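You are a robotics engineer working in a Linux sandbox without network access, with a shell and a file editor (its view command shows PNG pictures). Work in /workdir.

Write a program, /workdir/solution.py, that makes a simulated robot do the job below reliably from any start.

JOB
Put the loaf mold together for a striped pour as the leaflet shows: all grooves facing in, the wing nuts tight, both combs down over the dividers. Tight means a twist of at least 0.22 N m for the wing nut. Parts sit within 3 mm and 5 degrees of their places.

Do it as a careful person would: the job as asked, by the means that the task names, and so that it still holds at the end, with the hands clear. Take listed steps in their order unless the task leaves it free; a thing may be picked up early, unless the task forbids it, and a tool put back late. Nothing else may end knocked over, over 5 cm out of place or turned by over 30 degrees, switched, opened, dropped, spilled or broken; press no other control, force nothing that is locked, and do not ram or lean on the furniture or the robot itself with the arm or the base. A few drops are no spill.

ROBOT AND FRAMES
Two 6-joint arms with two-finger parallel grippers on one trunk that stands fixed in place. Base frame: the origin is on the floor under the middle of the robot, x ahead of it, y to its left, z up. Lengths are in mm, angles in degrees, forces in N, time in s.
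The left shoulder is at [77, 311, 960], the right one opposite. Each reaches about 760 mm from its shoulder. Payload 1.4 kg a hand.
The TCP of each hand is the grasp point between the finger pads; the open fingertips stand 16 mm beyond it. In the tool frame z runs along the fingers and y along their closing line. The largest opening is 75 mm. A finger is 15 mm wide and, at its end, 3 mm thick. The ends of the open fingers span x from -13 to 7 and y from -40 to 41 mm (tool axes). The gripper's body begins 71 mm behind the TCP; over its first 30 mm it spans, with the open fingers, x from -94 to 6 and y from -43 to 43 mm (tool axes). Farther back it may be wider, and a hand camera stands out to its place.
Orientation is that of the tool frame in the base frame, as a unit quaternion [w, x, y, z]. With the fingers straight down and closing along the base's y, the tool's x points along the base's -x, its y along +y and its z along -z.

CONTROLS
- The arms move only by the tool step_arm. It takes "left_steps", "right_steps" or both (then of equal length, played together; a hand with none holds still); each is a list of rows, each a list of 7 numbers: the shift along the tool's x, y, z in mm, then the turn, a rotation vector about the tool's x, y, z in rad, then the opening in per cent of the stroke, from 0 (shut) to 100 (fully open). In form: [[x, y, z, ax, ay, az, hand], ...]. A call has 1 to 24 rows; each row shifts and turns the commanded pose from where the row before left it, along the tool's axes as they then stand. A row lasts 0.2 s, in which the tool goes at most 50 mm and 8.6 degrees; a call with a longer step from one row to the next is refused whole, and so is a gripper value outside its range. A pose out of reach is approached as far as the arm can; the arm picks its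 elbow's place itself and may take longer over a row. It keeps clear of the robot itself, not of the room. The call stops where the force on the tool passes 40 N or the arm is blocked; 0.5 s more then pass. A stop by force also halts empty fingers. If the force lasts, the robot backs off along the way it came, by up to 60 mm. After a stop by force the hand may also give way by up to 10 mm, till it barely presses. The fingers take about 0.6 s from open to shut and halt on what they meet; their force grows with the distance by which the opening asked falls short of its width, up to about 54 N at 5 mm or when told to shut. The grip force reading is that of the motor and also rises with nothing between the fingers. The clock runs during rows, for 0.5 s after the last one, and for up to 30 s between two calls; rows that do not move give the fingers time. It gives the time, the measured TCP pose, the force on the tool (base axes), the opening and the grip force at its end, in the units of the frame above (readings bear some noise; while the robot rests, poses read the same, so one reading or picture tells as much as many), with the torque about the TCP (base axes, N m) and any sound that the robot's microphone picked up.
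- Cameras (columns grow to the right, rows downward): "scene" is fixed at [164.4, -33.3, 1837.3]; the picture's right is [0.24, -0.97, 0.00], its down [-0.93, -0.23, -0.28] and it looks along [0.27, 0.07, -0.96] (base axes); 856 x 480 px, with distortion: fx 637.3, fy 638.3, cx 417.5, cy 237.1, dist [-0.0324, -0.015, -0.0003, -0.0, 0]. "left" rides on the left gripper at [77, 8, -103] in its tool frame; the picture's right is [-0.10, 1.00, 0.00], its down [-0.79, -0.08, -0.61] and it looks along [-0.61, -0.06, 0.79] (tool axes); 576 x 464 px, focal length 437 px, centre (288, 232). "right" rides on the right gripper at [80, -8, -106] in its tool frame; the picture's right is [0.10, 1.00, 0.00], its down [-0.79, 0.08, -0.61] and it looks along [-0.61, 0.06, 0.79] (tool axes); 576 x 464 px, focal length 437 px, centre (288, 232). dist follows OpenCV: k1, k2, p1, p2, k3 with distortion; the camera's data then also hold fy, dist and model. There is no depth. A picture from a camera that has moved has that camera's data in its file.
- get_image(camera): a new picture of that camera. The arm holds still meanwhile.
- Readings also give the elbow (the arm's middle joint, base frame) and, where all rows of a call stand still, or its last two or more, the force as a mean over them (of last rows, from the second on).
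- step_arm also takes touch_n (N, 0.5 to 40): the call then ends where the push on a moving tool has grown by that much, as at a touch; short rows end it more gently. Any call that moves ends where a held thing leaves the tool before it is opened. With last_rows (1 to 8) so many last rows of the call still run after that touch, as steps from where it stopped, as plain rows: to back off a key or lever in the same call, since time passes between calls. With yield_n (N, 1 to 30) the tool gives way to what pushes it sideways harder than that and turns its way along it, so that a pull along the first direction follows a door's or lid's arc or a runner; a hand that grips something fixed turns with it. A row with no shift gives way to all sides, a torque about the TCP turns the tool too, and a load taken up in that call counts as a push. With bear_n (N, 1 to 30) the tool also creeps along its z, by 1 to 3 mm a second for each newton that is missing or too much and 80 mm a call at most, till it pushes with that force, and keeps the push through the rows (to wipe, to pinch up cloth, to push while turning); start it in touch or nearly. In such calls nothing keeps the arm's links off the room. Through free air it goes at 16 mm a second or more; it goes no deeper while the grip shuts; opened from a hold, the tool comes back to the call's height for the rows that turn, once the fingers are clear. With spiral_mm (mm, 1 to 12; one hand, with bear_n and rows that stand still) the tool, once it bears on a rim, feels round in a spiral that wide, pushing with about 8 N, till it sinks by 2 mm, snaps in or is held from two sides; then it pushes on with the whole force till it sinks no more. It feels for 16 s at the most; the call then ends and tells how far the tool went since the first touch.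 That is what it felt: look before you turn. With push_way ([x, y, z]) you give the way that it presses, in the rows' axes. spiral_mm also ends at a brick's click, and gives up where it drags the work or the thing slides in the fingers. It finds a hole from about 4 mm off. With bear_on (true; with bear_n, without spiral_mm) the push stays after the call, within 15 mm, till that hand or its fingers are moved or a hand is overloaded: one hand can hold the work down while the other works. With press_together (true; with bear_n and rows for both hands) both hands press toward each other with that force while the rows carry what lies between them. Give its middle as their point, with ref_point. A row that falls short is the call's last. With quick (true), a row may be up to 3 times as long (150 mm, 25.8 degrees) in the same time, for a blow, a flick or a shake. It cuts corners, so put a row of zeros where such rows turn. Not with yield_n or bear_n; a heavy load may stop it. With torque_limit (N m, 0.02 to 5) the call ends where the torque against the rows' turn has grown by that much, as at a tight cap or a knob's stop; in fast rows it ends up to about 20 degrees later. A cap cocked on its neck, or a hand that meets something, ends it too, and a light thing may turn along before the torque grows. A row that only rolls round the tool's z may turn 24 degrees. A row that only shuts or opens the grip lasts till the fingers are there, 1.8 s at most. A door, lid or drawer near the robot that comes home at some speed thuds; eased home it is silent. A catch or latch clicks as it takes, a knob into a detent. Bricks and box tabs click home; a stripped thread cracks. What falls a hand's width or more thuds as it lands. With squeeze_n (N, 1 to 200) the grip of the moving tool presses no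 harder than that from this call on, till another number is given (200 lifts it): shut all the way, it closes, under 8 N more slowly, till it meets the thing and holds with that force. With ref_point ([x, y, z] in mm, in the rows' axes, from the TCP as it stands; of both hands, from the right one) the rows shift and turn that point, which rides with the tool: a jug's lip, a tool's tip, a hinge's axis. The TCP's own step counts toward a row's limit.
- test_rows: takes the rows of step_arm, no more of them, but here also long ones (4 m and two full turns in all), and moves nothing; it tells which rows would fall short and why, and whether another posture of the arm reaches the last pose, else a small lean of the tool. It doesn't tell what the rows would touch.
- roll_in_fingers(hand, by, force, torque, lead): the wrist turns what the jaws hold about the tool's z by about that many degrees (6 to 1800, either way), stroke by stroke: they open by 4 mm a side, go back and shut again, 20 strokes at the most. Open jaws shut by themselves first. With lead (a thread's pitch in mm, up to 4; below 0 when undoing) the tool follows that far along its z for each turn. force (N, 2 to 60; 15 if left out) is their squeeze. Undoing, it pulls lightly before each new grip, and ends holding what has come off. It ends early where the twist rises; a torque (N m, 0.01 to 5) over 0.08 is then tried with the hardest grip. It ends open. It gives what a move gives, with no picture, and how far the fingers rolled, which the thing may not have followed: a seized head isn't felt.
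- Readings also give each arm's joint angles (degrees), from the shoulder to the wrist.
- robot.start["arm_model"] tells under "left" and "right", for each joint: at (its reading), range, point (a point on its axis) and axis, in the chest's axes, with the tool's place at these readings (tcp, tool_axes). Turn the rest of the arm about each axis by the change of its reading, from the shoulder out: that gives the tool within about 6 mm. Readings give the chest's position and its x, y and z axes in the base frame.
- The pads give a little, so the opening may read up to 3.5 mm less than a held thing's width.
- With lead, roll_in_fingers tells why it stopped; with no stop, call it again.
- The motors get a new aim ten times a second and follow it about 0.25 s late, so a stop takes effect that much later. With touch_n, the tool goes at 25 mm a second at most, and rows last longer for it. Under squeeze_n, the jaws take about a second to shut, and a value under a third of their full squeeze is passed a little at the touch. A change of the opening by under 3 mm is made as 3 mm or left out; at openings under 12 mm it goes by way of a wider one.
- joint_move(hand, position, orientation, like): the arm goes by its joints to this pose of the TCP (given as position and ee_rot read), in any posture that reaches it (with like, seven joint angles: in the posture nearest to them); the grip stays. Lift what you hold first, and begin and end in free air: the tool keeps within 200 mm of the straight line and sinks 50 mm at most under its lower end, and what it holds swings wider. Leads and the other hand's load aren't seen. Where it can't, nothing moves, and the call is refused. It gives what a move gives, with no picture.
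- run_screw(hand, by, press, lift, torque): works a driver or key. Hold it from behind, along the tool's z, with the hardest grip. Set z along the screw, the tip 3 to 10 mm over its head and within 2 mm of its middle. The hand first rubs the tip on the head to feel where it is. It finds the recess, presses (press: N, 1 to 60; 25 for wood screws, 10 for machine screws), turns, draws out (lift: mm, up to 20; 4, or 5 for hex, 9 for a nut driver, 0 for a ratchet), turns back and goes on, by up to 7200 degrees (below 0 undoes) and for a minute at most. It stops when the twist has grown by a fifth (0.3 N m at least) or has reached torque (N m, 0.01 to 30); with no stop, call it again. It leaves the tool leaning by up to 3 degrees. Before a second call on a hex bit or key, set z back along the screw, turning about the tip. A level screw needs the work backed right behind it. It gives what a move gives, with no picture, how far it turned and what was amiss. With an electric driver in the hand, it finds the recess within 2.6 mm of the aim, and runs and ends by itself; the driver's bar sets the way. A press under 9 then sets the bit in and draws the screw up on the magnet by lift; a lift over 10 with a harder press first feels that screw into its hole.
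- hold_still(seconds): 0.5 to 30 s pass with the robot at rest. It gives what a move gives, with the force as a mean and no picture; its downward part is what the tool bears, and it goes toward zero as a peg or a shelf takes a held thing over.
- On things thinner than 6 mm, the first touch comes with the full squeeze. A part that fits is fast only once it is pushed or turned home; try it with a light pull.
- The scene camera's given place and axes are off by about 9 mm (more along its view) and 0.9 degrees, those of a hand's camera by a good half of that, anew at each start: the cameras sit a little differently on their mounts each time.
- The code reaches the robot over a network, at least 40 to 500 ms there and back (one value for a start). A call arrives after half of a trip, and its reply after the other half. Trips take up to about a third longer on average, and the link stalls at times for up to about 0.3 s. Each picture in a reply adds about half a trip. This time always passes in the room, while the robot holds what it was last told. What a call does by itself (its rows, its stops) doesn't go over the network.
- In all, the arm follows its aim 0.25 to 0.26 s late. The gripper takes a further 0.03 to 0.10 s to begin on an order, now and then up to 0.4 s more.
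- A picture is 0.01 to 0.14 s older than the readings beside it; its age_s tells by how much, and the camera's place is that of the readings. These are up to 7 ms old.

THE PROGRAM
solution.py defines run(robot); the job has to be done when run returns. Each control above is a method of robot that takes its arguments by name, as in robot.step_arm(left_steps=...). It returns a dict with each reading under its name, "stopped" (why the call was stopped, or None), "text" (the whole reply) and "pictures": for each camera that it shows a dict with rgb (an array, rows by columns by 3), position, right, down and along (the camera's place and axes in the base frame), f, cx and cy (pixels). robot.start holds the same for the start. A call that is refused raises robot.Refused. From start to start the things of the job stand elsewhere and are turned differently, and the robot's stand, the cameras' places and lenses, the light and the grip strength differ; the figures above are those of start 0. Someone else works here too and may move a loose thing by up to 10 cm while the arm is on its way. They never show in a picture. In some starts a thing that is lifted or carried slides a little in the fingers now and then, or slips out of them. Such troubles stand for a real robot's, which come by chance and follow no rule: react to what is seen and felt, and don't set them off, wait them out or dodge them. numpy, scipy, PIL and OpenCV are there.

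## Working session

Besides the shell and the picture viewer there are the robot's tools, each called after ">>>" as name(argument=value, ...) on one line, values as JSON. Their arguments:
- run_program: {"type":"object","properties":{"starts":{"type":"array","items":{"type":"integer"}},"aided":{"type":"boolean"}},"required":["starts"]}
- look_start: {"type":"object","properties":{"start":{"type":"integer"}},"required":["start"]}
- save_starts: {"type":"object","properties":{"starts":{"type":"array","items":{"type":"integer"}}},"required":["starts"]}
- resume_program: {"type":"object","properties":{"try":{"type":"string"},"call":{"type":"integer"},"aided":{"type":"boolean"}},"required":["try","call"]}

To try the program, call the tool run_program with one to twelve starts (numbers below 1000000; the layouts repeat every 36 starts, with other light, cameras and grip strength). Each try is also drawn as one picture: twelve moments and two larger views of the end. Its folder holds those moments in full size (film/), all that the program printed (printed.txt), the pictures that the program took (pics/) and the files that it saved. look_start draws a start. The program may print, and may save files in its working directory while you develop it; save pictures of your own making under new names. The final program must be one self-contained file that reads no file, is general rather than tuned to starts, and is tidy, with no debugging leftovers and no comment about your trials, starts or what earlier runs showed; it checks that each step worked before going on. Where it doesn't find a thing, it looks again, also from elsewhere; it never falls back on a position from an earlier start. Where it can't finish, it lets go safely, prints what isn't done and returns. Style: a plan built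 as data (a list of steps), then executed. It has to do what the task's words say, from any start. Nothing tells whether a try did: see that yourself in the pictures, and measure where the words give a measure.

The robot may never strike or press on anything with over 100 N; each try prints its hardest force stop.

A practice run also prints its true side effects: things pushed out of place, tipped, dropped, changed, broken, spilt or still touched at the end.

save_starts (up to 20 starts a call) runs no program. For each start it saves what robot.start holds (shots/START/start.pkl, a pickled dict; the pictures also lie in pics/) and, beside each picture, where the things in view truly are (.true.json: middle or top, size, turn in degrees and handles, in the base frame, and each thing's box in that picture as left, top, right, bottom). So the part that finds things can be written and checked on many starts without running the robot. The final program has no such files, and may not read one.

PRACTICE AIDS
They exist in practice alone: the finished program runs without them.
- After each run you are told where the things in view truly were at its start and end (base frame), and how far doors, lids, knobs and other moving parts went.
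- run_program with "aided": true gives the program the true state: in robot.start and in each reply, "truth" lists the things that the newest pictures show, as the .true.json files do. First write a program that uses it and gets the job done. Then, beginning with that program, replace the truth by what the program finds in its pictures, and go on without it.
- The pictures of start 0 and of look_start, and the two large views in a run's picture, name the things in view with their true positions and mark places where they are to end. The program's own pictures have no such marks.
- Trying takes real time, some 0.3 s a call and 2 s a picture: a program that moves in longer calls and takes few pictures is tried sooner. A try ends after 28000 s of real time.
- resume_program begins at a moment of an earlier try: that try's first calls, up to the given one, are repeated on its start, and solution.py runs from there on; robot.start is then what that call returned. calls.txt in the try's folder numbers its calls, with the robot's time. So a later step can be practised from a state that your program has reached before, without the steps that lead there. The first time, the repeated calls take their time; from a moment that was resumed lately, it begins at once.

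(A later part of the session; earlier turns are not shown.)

```bash
cd /workdir && cat src/l_survey.py
```

```text
# ---------------------------------------------------------------- finding the parts

STOCK = {'base': 1, 'leaflet': 1, 'divider': 3, 'comb': 2, 'plate': 2, 'wall': 2, 'board': 2, 'nut': 4}
FITTED = {seat.kind for seat in SEATS}
CUBE = np.array([[x, y, z] for x in BOTH for y in BOTH for z in BOTH], float)
# Nothing on the table reaches above the first box; the others hold the leaflet and the room's wall until they are seen.
UNSEEN = np.array([[[170, -900, 700], [1200, 900, 870]], [[520, -900, 700], [1200, 900, 1030]], [[-FAR, -900, 0], [1200, -485, 2000]]], float)
# The strips in which the table's right and near edges are looked for.
TABLE_EDGES = np.array([[350, -590, TABLE], [260, -150, TABLE]])[:, None] + CUBE * np.array([[60, 90, 0], [70, 90, 0]])[:, None]
# The share of a thing that a picture has to show, and of that the share in its colour.
SHOWN = {'leaflet': 0.15, 'board': 0.25, 'nut': 0.7}
PRESENT = {'nut': 0.3, 'board': 0.5, 'leaflet': 0.5}
# The share of its outline that has to lie on edges of the picture.
SUPPORT = {'leaflet': 0.6, 'board': 0.75, 'nut': 0.84}
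GUESSES = {'nut': 10, 'divider': 10}
# The area in square millimetres of a patch that is worth a closer look.
PATCH = {'nut': (70, 900), 'base': (4000, 1e6), 'leaflet': (4000, 1e6), 'board': (4000, 1e6), 'wall': (1500, 1e6)}
# So many views of the base show an arm's errors well enough to place other things.
FIXES = 3


def flipped(kind, axis):
    return turned_about(np.eye(4), turn(axis, 180), SHAPES[kind].middle)


# The ways in which a part can fill the same box and yet differ.
FLIPS = {kind: [np.eye(4)] + [flipped(kind, axis) for axis in {'wall': (Z, X, Y), 'plate': (Z,), 'comb': (X,)}.get(kind, ())] for kind in STOCK}


def first_doubt(kind, T, scale=1.0):
    """How far a part may be from a guess at it; it may rest on a board or askew on its edge."""
    height, tilt = {'base': (0.3, 0.1), 'board': (0.3, 0.1), 'leaflet': (4, 2), 'nut': (4, 12)}.get(kind, (6, 1.5))
    mm, yaw = (3, 14) if kind == 'nut' else (9, 4)
    if kind in FITTED and np.abs(T[2, 1:3]).max() < 0.99:
        height, tilt = 8, max(tilt, 6)
    return spread([scale * mm, scale * mm, height], [tilt, tilt, math.sqrt(scale) * yaw], frame(T[:3, :3].T, SHAPES[kind].middle))


def confirmed(thing):
    votes = np.atleast_1d(thing.votes)
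    return thing.sightings >= 2 and thing.ends.min() > 2 and (len(FLIPS[thing.kind]) == 1 or votes[0] - votes[1:].max() > 8)


def attitudes(kind):
    if kind == 'leaflet':
        return [turn(Z, 180) @ turn(X, -27)]
    return [np.eye(3)] if kind in ('base', 'board') else [np.eye(3), turn(X, 90)]


def silhouette(view, rows):
    """The pixels that these boxes cover."""
    mask = np.zeros(view.size[::-1], np.uint8)
    for row in rows:
        corners = apply(inv(view.T), row[:3] + (CUBE * row[3:6]) @ row[6:].reshape(3, 3).T)
        if corners[:, 2].min() > 15:
            cv2.fillConvexPoly(mask, cv2.convexHull(view.pixels(corners).round().astype(np.int32)), 1)
    return mask


def cover(view, evidence, R, centres, half):
    """The evidence summed over the picture of a box, for many poses of it."""
    way = np.einsum('nji,nj->ni', R, view.T[:3, 3] - centres)
    area = 4 * half.prod() / half * np.abs(way) / np.linalg.norm(way, axis=1, keepdims=True) ** 3 * view.f.prod()
    k = np.arange(20)
    along, across = (k + 0.5) / 10 - 1, 2 * ((k * 0.382 + 0.2) % 1) - 1
    faces = np.array([[k ** 0, across, along], [along, k ** 0, across], [along, across, k ** 0]]).transpose(0, 2, 1) * half
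    local = (faces * np.where(np.eye(3)[:, None], np.sign(way)[:, None, None], 1)).reshape(len(R), -1, 3)
    uv = view.project(centres[:, None] + local @ R.transpose(0, 2, 1))
    return ((lookup(evidence, uv) * view.inside(uv)).reshape(len(R), 3, -1).mean(-1) * area).sum(-1)


def propose(view, evidence, kind, attitude, floor, rng, levels=(0,), tumbled=False):
    """Scores and poses at which a part covers the most of its colour and leaves the least around it.

    A candidate is a row of x, y, yaw, two tilts and a lift off the floor; the last three are 0 unless it has tumbled."""
    box = SHAPES[kind].boxes[0] if kind == 'base' else SHAPES[kind].bounds
    half, v, u = (box[1] - box[0]) / 2, *np.nonzero(evidence[::2, ::2] > 0.5)
    if len(u) < 12:
        return []
    rim = np.minimum(half[0] / 4, 12 * X + 6 * (np.abs(attitude[2]) < 0.9 + tumbled))
    free = np.array([half[0], half[0], 1.2, 2.0 * tumbled, 1.2 * tumbled, half[0] * tumbled])

    def poses(x):
        R = (Rotation.from_euler('z', x[:, 2:3]) * Rotation.from_rotvec(x[:, 3:] * [1, 1, 0])).as_matrix() @ attitude
        return R, np.column_stack([x[:, :2], floor(x[:, :2]) + np.abs(R[:, 2]) @ half + np.maximum(x[:, 5], 0)])

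    def score(x):
        return 2 * cover(view, evidence, *poses(x), half) - cover(view, evidence, *poses(x), half + rim)

    pick, x = rng.integers(len(u), size=4000), rng.normal(0, 0.4, (4000, 6)) * free
    x[:, 2] = rng.uniform(0, math.pi, 4000)
    R = poses(x)[0]
    inside = np.einsum('nij,nj->ni', R, rng.uniform(-0.8, 0.8, (4000, 3)) * half)
    heights = TABLE + rng.choice(levels, 4000) + np.abs(R[:, 2]) @ half + np.maximum(x[:, 5], 0) + inside[:, 2]
    x[:, :2] = (view.on_level(2 * np.column_stack([u, v])[pick], heights[:, None]) - inside)[:, :2]
    rounds = [(300, 0.16), (200, 0.1), (120, 0.06), (80, 0.04), (50, 0.025), (30, 0.015)]
    for keep, size in sorted(rounds * (3 if tumbled else 1), reverse=True) + [(GUESSES.get(kind, 4) + 4 * tumbled, 0)]:
        scores = score(x)
        order = np.argsort(-scores)
        cells = np.floor(x[order, :5] / [0.3 * half[0], 0.3 * half[0], 0.3, 0.3, 0.3])
        order = order[np.sort(np.unique(cells, axis=0, return_index=True)[1])][:keep]
        x, scores = x[order], scores[order]
        if size:
            steps = rng.normal(size=(12, len(x), 6)) * free * size * rng.uniform(0.2, 1, (12, len(x), 1))
            x = np.vstack([x, *(x + steps)])
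    return [(s, frame(R, centre - R @ box.mean(0))) for s, R, centre in zip(scores, *poses(x)) if s > 0]


def on_table(xy):
    return np.full(len(xy), TABLE)


class Surveyor(BaseMover):
    """Looks over the table until every part has been found."""

    def missing(self):
        return [kind for kind, count in STOCK.items() if len(self.all(kind)) < count and not (kind == 'leaflet' and self.surveyed)]

    def robot_mask(self, arm, view):
        own = placed(arm.hull(arm.gap)[:2 * len(FINGER_SLABS) + 1], arm.T)
        return cv2.dilate(silhouette(view, np.vstack([own, self.other(arm).boxes(), placed(STAND, np.eye(4))])), np.ones((7, 7)))

    def mask_of(self, view, things):
        return silhouette(view, np.vstack([NO_BOXES] + [placed(thing.shape.hull, thing.T) for thing in things]))

    def evidence(self, view, hidden, kind):
        """Per pixel, how much speaks for an unknown thing of this kind, and how much against."""
        share, colour = view.share, SHAPES[kind].colour
        ground = share['wood'] + (0 if kind == 'board' else share['blue'])
        own = 1 - ground if kind == 'nut' else share['metal' if colour == 'white' else colour]
        neutral = colour in ('white', 'metal')
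        known = [thing for thing in self.things if thing.kind == kind or (thing.kind != 'board' and (neutral or not self.surveyed))]
        taken = hidden | cv2.dilate(self.mask_of(view, known), np.ones((5, 5)))
        if neutral:
            v, u = np.mgrid[:view.size[1], :view.size[0]]
            taken |= self.table.inset(view.on_level(np.stack([u, v], -1), TABLE)) < 0
        evidence = (own - ground * (0.5 if kind == 'nut' else 1)) * (1 - taken)
        return np.float32(evidence + (self.specks(view) * (1 - hidden) if kind == 'nut' and self.surveyed else 0))

    def specks(self, view):
        """On the white of the mold a nut shows only as a small dark patch."""
        grey, size = view.smooth.mean(-1) + 8, int(14 * view.f[0] / np.linalg.norm(view.T[:3, 3] - self.base.middle)) | 1
        dark = 1 - grey / cv2.morphologyEx(grey, cv2.MORPH_CLOSE, np.ones((size, size)))
        white = self.mask_of(view, [self.base, *self.seated('wall')])
        others = self.mask_of(view, [thing for thing in self.things if thing.shape.colour not in ('white', 'blue')])
        others |= silhouette(view, placed(self.base.shape.hull[1:], self.base.T))
        return (np.clip(dark / 0.25, 0, 1.1) - 0.1) * white * (1 - cv2.dilate(others, np.ones((5, 5))))

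    def plausible(self, view, thing, found, solids):
        """The fit pins the thing down, covers its colour, and leaves it clear of everything that it does not fit into."""
        kind, shape, T = thing.kind, thing.shape, found.T
        doubt = np.linalg.inv(found.information + np.linalg.inv(first_doubt(kind, T)))
        others = [placed(t.shape.hull[:1], t.T) for t in self.things if t is not thing and (t.kind == 'board') == (kind == 'board')]
        colour, shown = presence(view, shape, T, solids)
        over_seat = self.seat_under(kind, T)[0]
        return (found.support > SUPPORT.get(kind, 0.8) and found.surprise < 60 and np.trace(doubt[:3, :3]) < 40
                and shown > (0.12 if over_seat else SHOWN.get(kind, 0.3 if self.surveyed else 0.5)) and colour > PRESENT.get(kind, 0.65)
                and (over_seat or separation(placed(shape.hull[:1], T), np.vstack([NO_BOXES] + others)) > -4))

    def open_seats(self, kind):
        return [seat for seat in SEATS if seat.kind == kind and self.surveyed and not self.occupant(seat)]

    def seat_under(self, kind, T):
        """The open seat that a part at T stands in line with, that seat's pose, and the part's height above it."""
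        for seat in self.open_seats(kind):
            for pose in seat.poses:
                off = inv(self.base.T @ pose) @ T
                if np.linalg.norm(off[:2, 3]) < 4 and -THREAD - 2 < off[2, 3] < seat.entry + 2 and apart(off, np.eye(4))[1] < (12 if kind == 'nut' else 5):
                    return seat, pose, off[2, 3]
        return None, None, math.inf

    def adopt(self, thing):
        """A part that has dropped into an open seat stays there."""
        seat, pose, height = self.seat_under(thing.kind, thing.T)
        if height < 3 and thing.kind == 'nut':
            self.on_stud(thing, seat, heading(thing.T[:3, 0]), min(height, -0.5), spread([0.15, 0.15, 1], [0.3, 0.3, 10]))
        elif height < 3:
            self.settle_in(thing, seat, pose)

    def guesses(self, view, evidence, kind):
        """Poses worth fitting. A part that has gone missing may also be in a seat, on the mold, or lean on something."""
        fallen = self.surveyed and kind in FITTED
        floor, levels = self.floor if kind in FITTED else on_table, (0, BASE_THICK, WALL_TOP) if fallen else (0,)
        guesses = [guess for attitude in attitudes(kind) for guess in propose(view, evidence, kind, attitude, floor, self.rng, levels)]
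        if fallen:
            guesses += propose(view, evidence, kind, turn(X, 90), floor if kind == 'nut' else on_table, self.rng, levels, True)
        guesses = [T for score, T in guesses if score > 0.3 * max(s for s, _ in guesses)]
        flips = FLIPS[kind] + [flipped(kind, X)] * (kind == 'nut')
        seats = [shifted(self.base.T @ pose, height * Z) for seat in self.open_seats(kind) for pose in seat.poses[:12:2]
                 for height in ((-1, -6) if kind == 'nut' else range(0, int(seat.entry), 14))]
        return seats + [T @ flip for T in guesses for flip in flips if not upright(T) or upright(T @ flip)]

    def detect(self, view, hidden, kind):
        """Add one more thing of this kind if the view shows one."""
        shape, solids, guesses = SHAPES[kind], self.solids(), self.guesses(view, self.evidence(view, hidden, kind), kind)
        thing, fits = self.add(Thing(kind, np.eye(4)), np.eye(6)), []
        for pose in guesses:
            colour, shown = presence(view, shape, pose, solids)
            if shown < (0.1 if self.surveyed and kind != 'nut' else SHOWN.get(kind, 0.4)) or colour < 0.15:
                continue
            self.belief.put(thing, pose, None, first_doubt(kind, pose))
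            trace = Trace(view, shape, pose, solids)
            if trace.seen > 18:
                found = self.belief.measure(view, thing, solids, trace)[0]
                if found.seen > 18 and self.plausible(view, thing, found, solids):
                    fits.append((pose, found))
        if not fits:
            self.forget(thing)
            return False
        pose, found = max(fits, key=lambda fit: fit[1].seen * (fit[1].support - 0.6))
        self.belief.put(thing, pose, None, first_doubt(kind, pose, 15))
        self.belief.measure(view, thing, solids, Trace(view, shape, found.T, solids))[1]()
        self.count_sighting(view, thing)
        note('   found', kind, thing.middle, round(heading(thing.T[:3, 0])), round(thing.T[2, 2], 2), round(found.support, 2), round(found.seen), round(found.surprise))
        return True

    def count_sighting(self, view, thing):
        """The view also votes on whether the part's ends are there, and on which way its grooves and notches face."""
        thing.sightings, thing.misses = thing.sightings + 1, 0
        flips, solids = FLIPS[thing.kind], self.solids(thing)
        traces = [Trace(view, thing.shape, thing.T @ flip, solids, 3.0) for flip in flips]
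        if thing.parent or not all(trace.count for trace in traces):
            return
        for trace in traces:
            trace.probe(4)
        scores = [trace.weight * (trace.support() - 0.5) for trace in traces]
        reach = thing.shape.bounds[1, 0] - (5 if thing.kind == 'nut' else 1.5)
        thing.ends = thing.ends + [scores[0] @ (side * traces[0].points[:, 0] > reach) for side in BOTH]
        thing.votes = thing.votes + np.array([score.sum() for score in scores])
        best = int(thing.votes.argmax())
        note('   votes', thing.kind, thing.votes - thing.votes[0], thing.ends)
        self.belief.reframe(thing, flips[best])
        thing.votes, thing.ends = thing.votes[best ^ np.arange(len(flips))], thing.ends[::int(round(flips[best][0, 0]))]

    def note_clues(self, view, hidden, covered):
        """Keep the places at which the view shows an unexplained patch in the colour of a missing thing."""
        self.clues = [(kind, point) for kind, point in self.clues
                      if not (view.shows(point, 30) and lookup(covered, view.project(point[None]))[0] == 0)]
        for kind in self.missing():
            mask = cv2.morphologyEx(np.uint8(self.evidence(view, hidden, kind) > 0.5), cv2.MORPH_OPEN, np.ones((5, 5)))
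            _, _, stats, centres = cv2.connectedComponentsWithStats(mask)
            points = view.on_level(centres[1:], TABLE + min(40, SHAPES[kind].middle[2]))
            areas = stats[1:, 4] * (np.linalg.norm(points - view.T[:3, 3], axis=1) / view.f[0]) ** 2
            low, high = PATCH.get(kind, (400, 1e6))
            self.clues += [(kind, point) for point, area in zip(points, areas) if low < area < high and self.table.inset(point) > 0]

    def scan(self, arm):
        """Take a picture, drop what it belies and add what is new in it."""
        view = self.picture(arm)
        if len(arm.casts) < 4:
            self.check_mount(arm, view)
        for thing, found in self.regard(view).items():
            if found.good and found.support > SUPPORT.get(thing.kind, 0.8) - 0.1:
                self.count_sighting(view, thing)
                arm.fixes += thing.kind == 'base' and found.seen > 80
            elif found.seen > 20 and thing.sightings < 2:
                thing.misses += 1
            if not thing.parent and (thing.misses >= min(2, thing.sightings) or thing.ends.min() < -2.5):
                note('   dropped', thing.kind, thing.middle)
                self.forget(thing)
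        hidden = self.robot_mask(arm, view)
        for kind in STOCK if arm.fixes >= FIXES else ['base']:
            while kind in self.missing() and self.detect(view, hidden, kind):
                pass
        for thing in self.things:
            if not thing.parent and thing.sightings >= 2:
                self.adopt(thing)
        covered = hidden | self.mask_of(view, [thing for thing in self.things if thing.kind != 'board'])
        self.table.add(view, (4.0 if arm.fixes >= FIXES else 0.3) * (1 - covered))
        self.note_clues(view, hidden, covered)

    def coverage(self, arm, q, spots):
        """How well the arm's camera would show each spot from these joint readings."""
        T = arm.tool.place(q)
        arm.lens.camera = Thing('camera', T @ arm.camera.local)
        eye = arm.lens.T[:3, 3]
        solids = [(gripper_shape(STROKE), T), (gripper_shape(STROKE), self.other(arm).T)] + [(t.shape, t.T) for t in self.things if t.kind != 'board']
        shown = arm.lens.shows(spots, 20) & ~sight(spots, eye, solids)[0]
        return shown * np.minimum(1, (440 / np.linalg.norm(spots - eye, axis=1)) ** 3)

    def move_to_see(self, spots, weights=None, arms=None, distance=(330, 460), rise=(50, 88)):
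        """Take a free hand to a new place that shows the most of these spots. Gives its arm."""
        if weights is None:
            targets, weights = [spots.mean(0)] * 6, np.ones(len(spots))
        else:
            targets = spots[self.rng.choice(len(spots), 6, p=weights ** 3 / (weights ** 3).sum())]
        options = [(self.coverage(arm, q, spots) @ weights * self.rng.uniform(0.85, 1), arm, q) for arm in arms or self.arms.values() if not arm.held
                   for point in targets for q in self.viewpoints(arm, point, 3, distance=distance, rise=rise) if np.abs(q - arm.q).max() > 12]
        for _, arm, q in sorted(options, key=lambda option: -option[0])[:6]:
            try:
                self.travel(arm, q, STROKE)
            except NoWay:
                continue
            return arm
        for arm in self.arms.values():
            self.park(arm)
        return min((arm for arm in arms or self.arms.values()), key=lambda arm: (bool(arm.held), np.linalg.norm(arm.T[:3, 3] - spots.mean(0))))

    def examine(self, spots, weights=None, **choice):
        arm = self.move_to_see(spots, weights, **choice)
        self.scan(arm)
        return arm

    def examine_part(self, kind, spots):
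        note('  examine', kind, spots.mean(0))
        if kind == 'leaflet':
            self.examine(spots, distance=(380, 560), rise=(30, 70))
        else:
            self.examine(spots, distance={'nut': (190, 330), 'plate': (240, 380), 'comb': (240, 380)}.get(kind, (300, 460)))

    def search(self, kinds=FITTED | {'base', 'board'}, around=None, views=45):
        """Follow clues and look over the table until these kinds are all found and confirmed."""
        x, y = np.meshgrid(np.arange(170, 720, 25), np.arange(-600, 720, 25))
        spots, tried = np.column_stack([x.ravel(), y.ravel(), np.full(x.size, TABLE + 5)]), []
        wanted = np.ones(len(spots)) if around is None else 0.02 + np.exp(-(np.linalg.norm(spots - around, axis=1) / 130) ** 2)
        for count in range(views):
            if not self.surveyed:
                self.unseen = placed(UNSEEN[[bool(set(self.missing()) - {'nut', 'leaflet'}), not self.all('leaflet'), True]], np.eye(4))
            missing = [kind for kind in self.missing() if kind in kinds]
            doubtful = [thing for thing in self.things if thing.kind in kinds and not thing.parent and not confirmed(thing)]
            clues = [(kind, point) for kind, point in self.clues[::-1] if kind in missing
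                     and sum(k == kind and np.linalg.norm(p - point) < 50 for k, p in tried) < 2]
            if clues and count % 3:
                kind, point = min(clues, key=lambda clue: sum(k == clue[0] for k, _ in tried) + 2 * (clue[0] == 'nut'))
                tried.append((kind, point))
                self.examine_part(kind, point + CUBE * np.array([0.35, 0.35, 0]) * SHAPES[kind].bounds[1, 0] * 2 + 12 * Z)
            elif doubtful and (not missing or count % 3 == 2):
                thing = min(doubtful, key=lambda thing: sum(k is thing for k, _ in tried))
                tried.append((thing, thing.middle))
                self.examine_part(thing.kind, apply(thing.T, thing.shape.corners) + 2 * Z)
            elif missing:
                note('  cover', missing)
                arm = self.examine(spots, wanted * (self.table.inset(spots) > -40))
                wanted *= 1 - 0.75 * self.coverage(arm, arm.q, spots)
            else:
                return
        if any(kind in kinds and kind != 'leaflet' for kind in self.missing()):
            raise Trouble('cannot find every ' + ', '.join(kind for kind in self.missing() if kind in kinds))

    def survey(self):
        """Find the base, learn both arms' errors on it, and then find everything else."""
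        self.unseen = placed(UNSEEN, np.eye(4))
        for arm in self.arms.values():
            self.scan(arm)
        for arm in self.arms.values():
            self.park(arm)
        for _ in range(12):
            self.search(['base'], np.array([430, 0, TABLE]))
            arm = min(self.arms.values(), key=lambda arm: arm.fixes)
            if arm.fixes >= FIXES:
                break
            if self.other(arm).T[1, 3] * SIDE[arm.hand] < 250:
                self.park(self.other(arm))
            self.examine(apply(self.base.T, self.base.shape.corners) + 2 * Z, arms=[arm], rise=(45, 88))
        for edge in TABLE_EDGES:
            self.examine(edge, distance=(330, 520), rise=(40, 88))
        self.search()
        self.search(['leaflet'], np.array([self.table.near + 480, self.base.T[1, 3], TABLE]), 9)
        leaflets = [placed(thing.shape.hull, thing.T) for thing in self.all('leaflet') if confirmed(thing)]
        self.fixtures += leaflets or [placed(UNSEEN[1:2], frame(None, (self.table.near - 140) * X))]
        self.unseen, self.surveyed = NO_BOXES, True
        self.mark_clips()
```

```bash
cd /workdir && cat src/z_job.py; cat exp/j1.py; cat tools/dev.py
```

```text
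# ---------------------------------------------------------------- the job

ATTEMPTS = 10
TOLERANCE = 3.0


class Job(Surveyor):
    """The steps of the plan, and getting back on track when one of them goes wrong."""

    def first_of(self, *options):
        """Of (plans, action) pairs, carry out the first that has a plan, with its best one. False if none has."""
        for plans, action in options:
            move = cheapest(plans)
            if move:
                action(move)
                return True
        return False

    def ways_to_free(self, planners):
        return ((planner.sweep() for planner in planners), self.sweep), ((self.make_room(planner.thing) for planner in planners), self.draw)

    def stand_nuts(self, hemmed_in_too):
        """Stand up the nuts, clear of where the mold is going to be."""
        self.site = self.choose_site()[0]
        for _ in range(16):
            planners = [Planner(self, nut) for nut in self.loose('nut') if not upright(nut.T) and nut.failures < 4]
            if not self.first_of(*[(map(Planner.clear, [planner]), self.shift) for planner in planners],
                                 *self.ways_to_free(planners if hemmed_in_too else [])):
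                break
        self.site = None

    def fit(self, seat):
        """Get a part into this seat, by as many moves as it takes."""
        for _ in range(12):
            if self.occupant(seat):
                return self.true_up(self.occupant(seat))
            holder = next((arm for arm in self.arms.values() if arm.held), None)
            if holder:
                self.pass_along(holder, seat)
            else:
                self.pick_for(seat)
        raise Trouble(f'no {seat.kind} can be brought to its place')

    def pick_for(self, seat):
        """Take a part that can go to the seat, or else bring one to where it can be taken better."""
        planners = [Planner(self, thing) for thing in self.loose(seat.kind)]
        stands, slab = seat.kind != 'divider', seat.kind != 'nut'
        if not self.first_of(((planner.direct(seat) for planner in planners), self.take),
                             ((planner.regrip(seat) for planner in planners if stands), self.shift),
                             ((planner.take_to_pass_on(seat) for planner in planners if slab), self.take),
                             ((planner.fetch() for planner in planners if stands), self.shift),
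                             *self.ways_to_free(planners)):
            raise Trouble(f'no {seat.kind} can be taken hold of')

    def make_room(self, thing):
        """A move that draws back the nearest of the tall parts beside this one."""
        spot = placed(np.zeros((1, 2, 3)), frame(None, thing.middle))
        gaps = {other: separation(spot, placed(other.shape.hull, other.T), 150) for kind in ('divider', 'plate', 'wall', 'comb')
                for other in self.loose(kind) if other is not thing and upright(other.T) and not other.drawn}
        return next(filter(None, (Planner(self, other).draw_back(thing.middle) for other in sorted(gaps, key=gaps.get) if gaps[other] < 150)), None)

    def pass_along(self, arm, seat):
        """Bring the held part to the seat, or to the other hand, or back to the table."""
        thing = arm.held
        planner, take = Planner(self, thing), Move(0.0, arm, thing, arm.hold, thing.T)
        tired = thing.kind == 'nut' and arm.tries >= 2
        move = not tired and planner.into_seat(arm, arm.hold, seat)
        arm.tries += 1
        thing.failures += arm.tries > 1
        if move:
            return (self.start_nut if thing.kind == 'nut' else self.insert)(move, seat)
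        move = thing.kind != 'divider' and take.grip.on_top and planner.regrip(seat, [take])
        if move:
            return self.put_down(move)
        move = thing.kind != 'nut' and planner.pass_on(take, seat)
        return self.hand_over(move) if move else self.set_aside(arm)

    def set_aside(self, arm):
        """Put down what the arm holds at a free place."""
        thing = arm.held
        planner, take = Planner(self, thing), Move(0.0, arm, thing, arm.hold, thing.T)
        stands = thing.kind != 'divider' and take.grip.steepness > 0.25
        attitudes = [np.eye(3), turn(X, 90), turn(X, -90)][0 if stands else 1:]
        move = next(filter(None, (planner.to_table([take], attitude, [take]) for attitude in attitudes)), None)
        if move is None:
            raise Trouble(f'no place to put a {thing.kind} down')
        self.put_down(move)

    def error(self, thing):
        """By how many millimetres a fitted part is off its place."""
        return float(np.linalg.norm(apply(thing.local, thing.shape.middle) - apply(thing.nominal, thing.shape.middle)))

    def true_up(self, thing):
        """Take a fitted part again and centre it, if it sits near the end of what is allowed."""
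        for _ in range(0 if thing.kind == 'nut' else 2):
            move = self.error(thing) > 0.75 * TOLERANCE and cheapest(Planner(self, thing).takes)
            if move:
                seat, pose, self.watched = thing.seat, thing.nominal, False
                self.grasp(move.arm, thing, move.grip)
                self.leave_in(move.arm, seat, pose)

    def fasten(self, seat):
        self.fit(seat)
        self.tighten(seat)

    def check(self):
        """Look at the finished mold from several sides."""
        parts = [thing for thing in self.things if thing.seat and thing.kind != 'nut']
        for thing in parts:
            self.belief.loosen(thing, spread(0.7, 0.3))
        for arm in list(self.arms.values()) * 2:
            self.park(self.other(arm))
            self.examine(apply(self.base.T, MOLD[0, 1] * (CUBE * [1, 1, 0] + Z)), arms=[arm], distance=(250, 380), rise=(45, 88))
        note('ERRORS', {t.seat.name: round(self.error(t), 1) for t in parts})
        for thing in parts:
            if self.error(thing) > TOLERANCE:
                print(f'Not done: {thing.seat.name} is {self.error(thing):.1f} mm off its place.')

    def withdraw(self):
        for arm in self.arms.values():
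            self.back_off(arm)
        for arm in self.arms.values():
            self.park(arm)

    def back_off(self, arm):
        """Get the hand, and what it holds, out into free air."""
        self.go({arm: [arm.q]}, free=False)
        if not arm.held and arm.opening < arm.gap + 3:
            self.fingers(arm, min(STROKE, arm.gap + 14), squeeze_n=200)
        for _ in range(4):
            if self.space(arm).room(arm.q, arm.gap, arm.load) > 12:
                break
            self.rise(arm, 30, 8.0)

    def recover(self, trouble):
        """Back off, and find again whatever is not where it was believed to be."""
        lost = [thing for thing in self.things if thing.misses >= 3 and (not thing.parent or thing.kind == 'nut' and not thing.held)]
        if isinstance(trouble, Lost) and trouble.thing in self.things and trouble.thing not in lost:
            lost.append(trouble.thing)
        if trouble is None and not lost:
            return
        note('RECOVER', trouble, [thing.kind for thing in lost])
        for arm in self.arms.values():
            self.back_off(arm)
            if arm.held:
                self.check_grip(arm)
        around = lost[0].middle if lost else None
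        for thing in lost:
            if thing.kind == 'base':
                self.relocate_base()
            else:
                self.forget(thing)
        if self.surveyed:
            self.search(around=around)
            self.mark_clips()

    def relocate_base(self):
        """Find the base, with all that is on it, within a hand's width of where it was."""
        base, start = self.base, self.base.T
        guesses = [shifted(start, (x, y, 0)) for x in range(-90, 91, 45) for y in range(-90, 91, 45)]
        for _ in range(5):
            arm = self.move_to_see(apply(start, base.shape.corners * [1.3, 1.6, 0]), distance=(380, 480), rise=(55, 88))
            view, fits = self.picture(arm), []
            for T in guesses:
                self.belief.put(base, T, None, first_doubt('base', T, 2.5))
                solids = self.solids(base)
                trace = Trace(view, base.shape, T, solids)
                if trace.seen > 30:
                    fits.append((T, self.belief.measure(view, base, solids, trace)[0]))
            fits = [fit for fit in fits if fit[1].support > 0.8 and fit[1].seen > 50]
            T, found = max(fits, key=lambda fit: fit[1].seen * (fit[1].support - 0.6), default=(start, None))
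            self.belief.put(base, T, None, first_doubt('base', T, 15 if found else 0.3))
            if found:
                solids = self.solids(base)
                self.belief.measure(view, base, solids, Trace(view, base.shape, found.T, solids))[1]()
                return
        raise Lost(base)

    def attempt(self, action, *arguments):
        """Carry out one step of the plan. Gives None, or the trouble that could not be overcome."""
        trouble = None
        for _ in range(ATTEMPTS):
            try:
                self.recover(trouble)
                return action(self, *arguments)
            except (Trouble, self.robot.Refused) as error:
                trouble = error
                note('TROUBLE', error)
        return trouble

    def give_up(self):
        for arm in self.arms.values():
            if arm.held and self.attempt(lambda job: arm.held and job.set_aside(arm)):
                self.fingers(arm, STROKE)
        self.attempt(Job.withdraw)


PLAN = [('find the parts', Job.survey),
        ('stand up the wing nuts', Job.stand_nuts, False),
        ('draw the base within reach', Job.place_base),
        ('stand up the remaining wing nuts', Job.stand_nuts, True),
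        *[(f'fit {seat.name}', Job.fit, seat) for seat in WALL_SEATS + PLATE_SEATS],
        *[step for seat in NUT_SEATS for step in ((f'start {seat.name}', Job.fit, seat), (f'tighten {seat.name}', Job.fasten, seat))],
        *[(f'fit {seat.name}', Job.fit, seat) for seat in DIVIDER_SEATS + COMB_SEATS],
        ('check the mold', Job.check),
        ('take the hands away', Job.withdraw)]


def run(robot):
    job = Job(robot)
    for index, (_, action, *arguments) in enumerate(PLAN):
        trouble = job.attempt(action, *arguments)
        if trouble:
            job.give_up()
            print(f'Stopped because {trouble}. Not done: ' + ', '.join(step[0] for step in PLAN[index:]))
            return
    print('The mold is together.')
FROM=None; STOP=None
def run(robot):
    t0=time.process_time()
    if FROM: job,first=restore(robot,*FROM)
    else: job=Job(Spy(robot)); CELL[:]=[job]; first=0
    for index,(name,action,*arguments) in list(enumerate(PLAN))[first or 0:STOP]:
        TAG[0]=name; ckpt(job,index); note('STEP',index,name,'cpu',round(time.process_time()-t0))
        trouble=job.attempt(action,*arguments)
        if index==0: note('REPORT',report(job,start_no()))
        if trouble:
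            print('STOPPED at',name,trouble); note('STOPPED',name,trouble); return
    note('DONE')
# development harness: exec'd after the sources, inside module 'sol'
import os,copy,traceback
class Spy:
    def __init__(s,robot,n=0): s.r=robot; s.start=robot.start; s.Refused=robot.Refused; s.n=n; s.truth=robot.start.get('truth'); s.log=open('replies.txt','w')
    def __getattr__(s,k):
        f=getattr(s.r,k)
        def g(**a):
            s.n+=1; r=f(**a)
            if r.get('truth'): s.truth=r['truth']
            if k!='get_image':
                s.log.write(f"#{s.n} {k} { {x:(len(v) if isinstance(v,list) and x.endswith('steps') else v) for x,v in a.items()} }\n{r['text']}\n"); s.log.flush()
            return r
        return g
TAG=['']
def note(*a):
    with open('notes.txt','a') as f: print(f'[{CELL[0].robot.n}]' if CELL else '',*a,file=f)
CELL=[]
_regard=Cell.regard
def regard(self,view,*a,**k):
    raw=dump(self) if RAW else None
    m=_regard(self,view,*a,**k)
    os.makedirs('dbg',exist_ok=True); n=self.robot.n
    im=overlay(view,self.things,[(gripper_shape(a.gap),a.T) for a in self.arms.values()])
    cv2.putText(im,f'{n} {view.camera.parent.hand[0] if view.camera.parent else "s"} {TAG[0]}',(3,im.shape[0]-6),0,0.5,(0,255,255),1)
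    cv2.imwrite(f'dbg/{n:04d}.jpg',im,[1,88])
    if raw: pickle.dump((raw,view.picture,view.camera.parent.hand if view.camera.parent else 'scene'),open(f'dbg/{n:04d}.pkl','wb'))
    with open('looks.txt','a') as f:
        print(n,TAG[0],' '.join(f"{t.kind[:3]}{self.things.index(t)}:{x.support:.2f}/{x.seen:.0f}/{getattr(x,'surprise',0):.0f}{'' if x.good else '!'}" for t,x in m.items()),file=f)
    return m
Cell.regard=regard
RAW=True
_vinit=View.__init__
def vinit(self,picture,*a,**k): self.picture=picture; _vinit(self,picture,*a,**k)
View.__init__=vinit
def dump(cell,extra=None):
    fs={k:cell.__dict__.pop(k) for k,v in list(cell.__dict__.items()) if callable(v)}
    try: return dump0(cell,extra)
    finally: cell.__dict__.update(fs)
def dump0(cell,extra=None):
    r,rep=cell.robot,cell.reply; cell.robot=None; cell.reply={k:v for k,v in rep.items() if k!='pictures'}
    hs={a:a.hulls for a in cell.arms.values()}
    for a in hs: a.hulls={}
    try: return pickle.dumps((cell,extra,r.n))
    finally:
        cell.robot,cell.reply=r,rep
        for a,h in hs.items(): a.hulls=h
def ckpt(cell,extra=None):
    os.makedirs('ckpt',exist_ok=True); open(f'ckpt/{cell.robot.n:04d}.pkl','wb').write(dump(cell,extra)); 
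def undump(b):
    cell,extra,n=pickle.loads(b)
    cell.__dict__.setdefault('unseen',np.zeros((0,15))); cell.__dict__.setdefault('surveyed',not len(cell.unseen))
    if 'clips' in cell.__dict__: cell.fixtures=cell.__dict__.pop('clips')
    for a in cell.arms.values(): a.__dict__.setdefault('tries',0); a.__dict__.setdefault('squeeze',20)
    for t in cell.things:
        t.__dict__.setdefault('ends',np.zeros(2)); t.__dict__.setdefault('drawn',False); t.__dict__.setdefault('votes',0)
        if t.kind in SHAPES: t.shape=SHAPES[t.kind]
    return cell,extra,n
def restore(robot,run,n):
    f=folder(run)+f'/ckpt/{n:04d}.pkl'
    cell,extra,n=undump(open(f,'rb').read() if os.path.exists(f) else pickle.load(open(folder(run)+f'/dbg/{n:04d}.pkl','rb'))[0])
    cell.robot=Spy(robot,n); CELL[:]=[cell]; cell.__class__=TOP()
    for t in cell.things:
        if t.seat: t.seat=next(s for s in WALL_SEATS+PLATE_SEATS+NUT_SEATS+DIVIDER_SEATS+COMB_SEATS if s.name==t.seat.name)
    return cell,extra
def start_no(): return int(os.getcwd().split('start')[-1].split('_')[0])
def TOP():
    c=Cell
    while c.__subclasses__(): c=c.__subclasses__()[0]
    return c
def truth_cell(robot):
    cell=TOP()(Spy(robot)); CELL[:]=[cell]
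    for t in all_truth(start_no()):
        k,T=truth_pose(t)
        up=inv(frame(T[:3,:3]))
        S=spread([2,2,.3],[.1,.1,2],up) if k not in('nut',) and t['tilt']<1 else spread(2,8 if k=='nut' else 3)
        cell.add(Thing(k,T),S)
    cell.mark_clips(); cell.surveyed=True
    return cell
def report(c,s):
    out=[]; left=list(c.things); A=[];B=[]
    for t in all_truth(s):
        k,T=truth_pose(t); m=apply(T,SHAPES[k].middle)
        for x in left:
            if x.kind==k and k in('base','board','plate') and np.linalg.norm(x.middle-m)<60: A.append(m[:2]);B.append(x.middle[:2])
    A=np.array(A);B=np.array(B);a=(A-A.mean(0))@[1,1j];b=(B-B.mean(0))@[1,1j];R=turn(Z,np.degrees(np.angle((b*a.conj()).sum())));W=frame(R,[*(B.mean(0)-R[:2,:2]@A.mean(0)),0]); out.append(f'[off {np.linalg.norm(A.mean(0)-B.mean(0)):.0f}]')
    for t in all_truth(s):
        k,T=truth_pose(t); T=W@T; m=apply(T,SHAPES[k].middle)
        th=min([x for x in left if x.kind==k],key=lambda x:np.linalg.norm(x.middle-m),default=None)
        if th is None or np.linalg.norm(th.middle-m)>25: out.append(f'NO-{k}{m[:2].round()}'); continue
        left.remove(th); d=np.linalg.norm(th.middle-m); a=min(apart(th.T,T@frame(turn(ax,180 if ax is not None else 0) if ax is not None else None))[1] for ax in (None,X,Y,Z))
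        fl=k in('wall','plate','comb') and upright(T) and (not upright(th.T) or k!='comb' and th.T[:3,1]@T[:3,1]<0)
        if d>8 or a>(28 if k=='nut' else 5) or fl: out.append(f'{k}:{d:.0f}/{a:.0f}{"F" if fl else ""}')
    return ' '.join(out+[f'+{x.kind}{x.middle[:2].round()}' for x in left])+f' table {c.table.near},{c.table.right}'
def tell(cell,kind):
    cell.robot.get_image(camera='scene')
    for t in cell.robot.truth or []:
        if t['name'].endswith(kind): note('   truth',t['name'],t['centre'],'yaw',t['yaw'],'tilt',t['tilt'],t['foot_top_z'],{k:v for k,v in t.items() if k not in('name','centre','size','yaw','tilt','foot_top_z','box')})
def feel(cell,arm):
    r=cell.reply; h=arm.hand
    return f"p{arm.T[:3,3].round(1)} aim-read{(arm.aim[:3,3]-read_frame(r,h)[:3,3]).round(1)} F{np.array(r[h+'_force'])} M{np.array(r[h+'_wrist_torque'])} gap {arm.gap} g {r[h+'_grasp_force']} {r['stopped'] or ''}"
```

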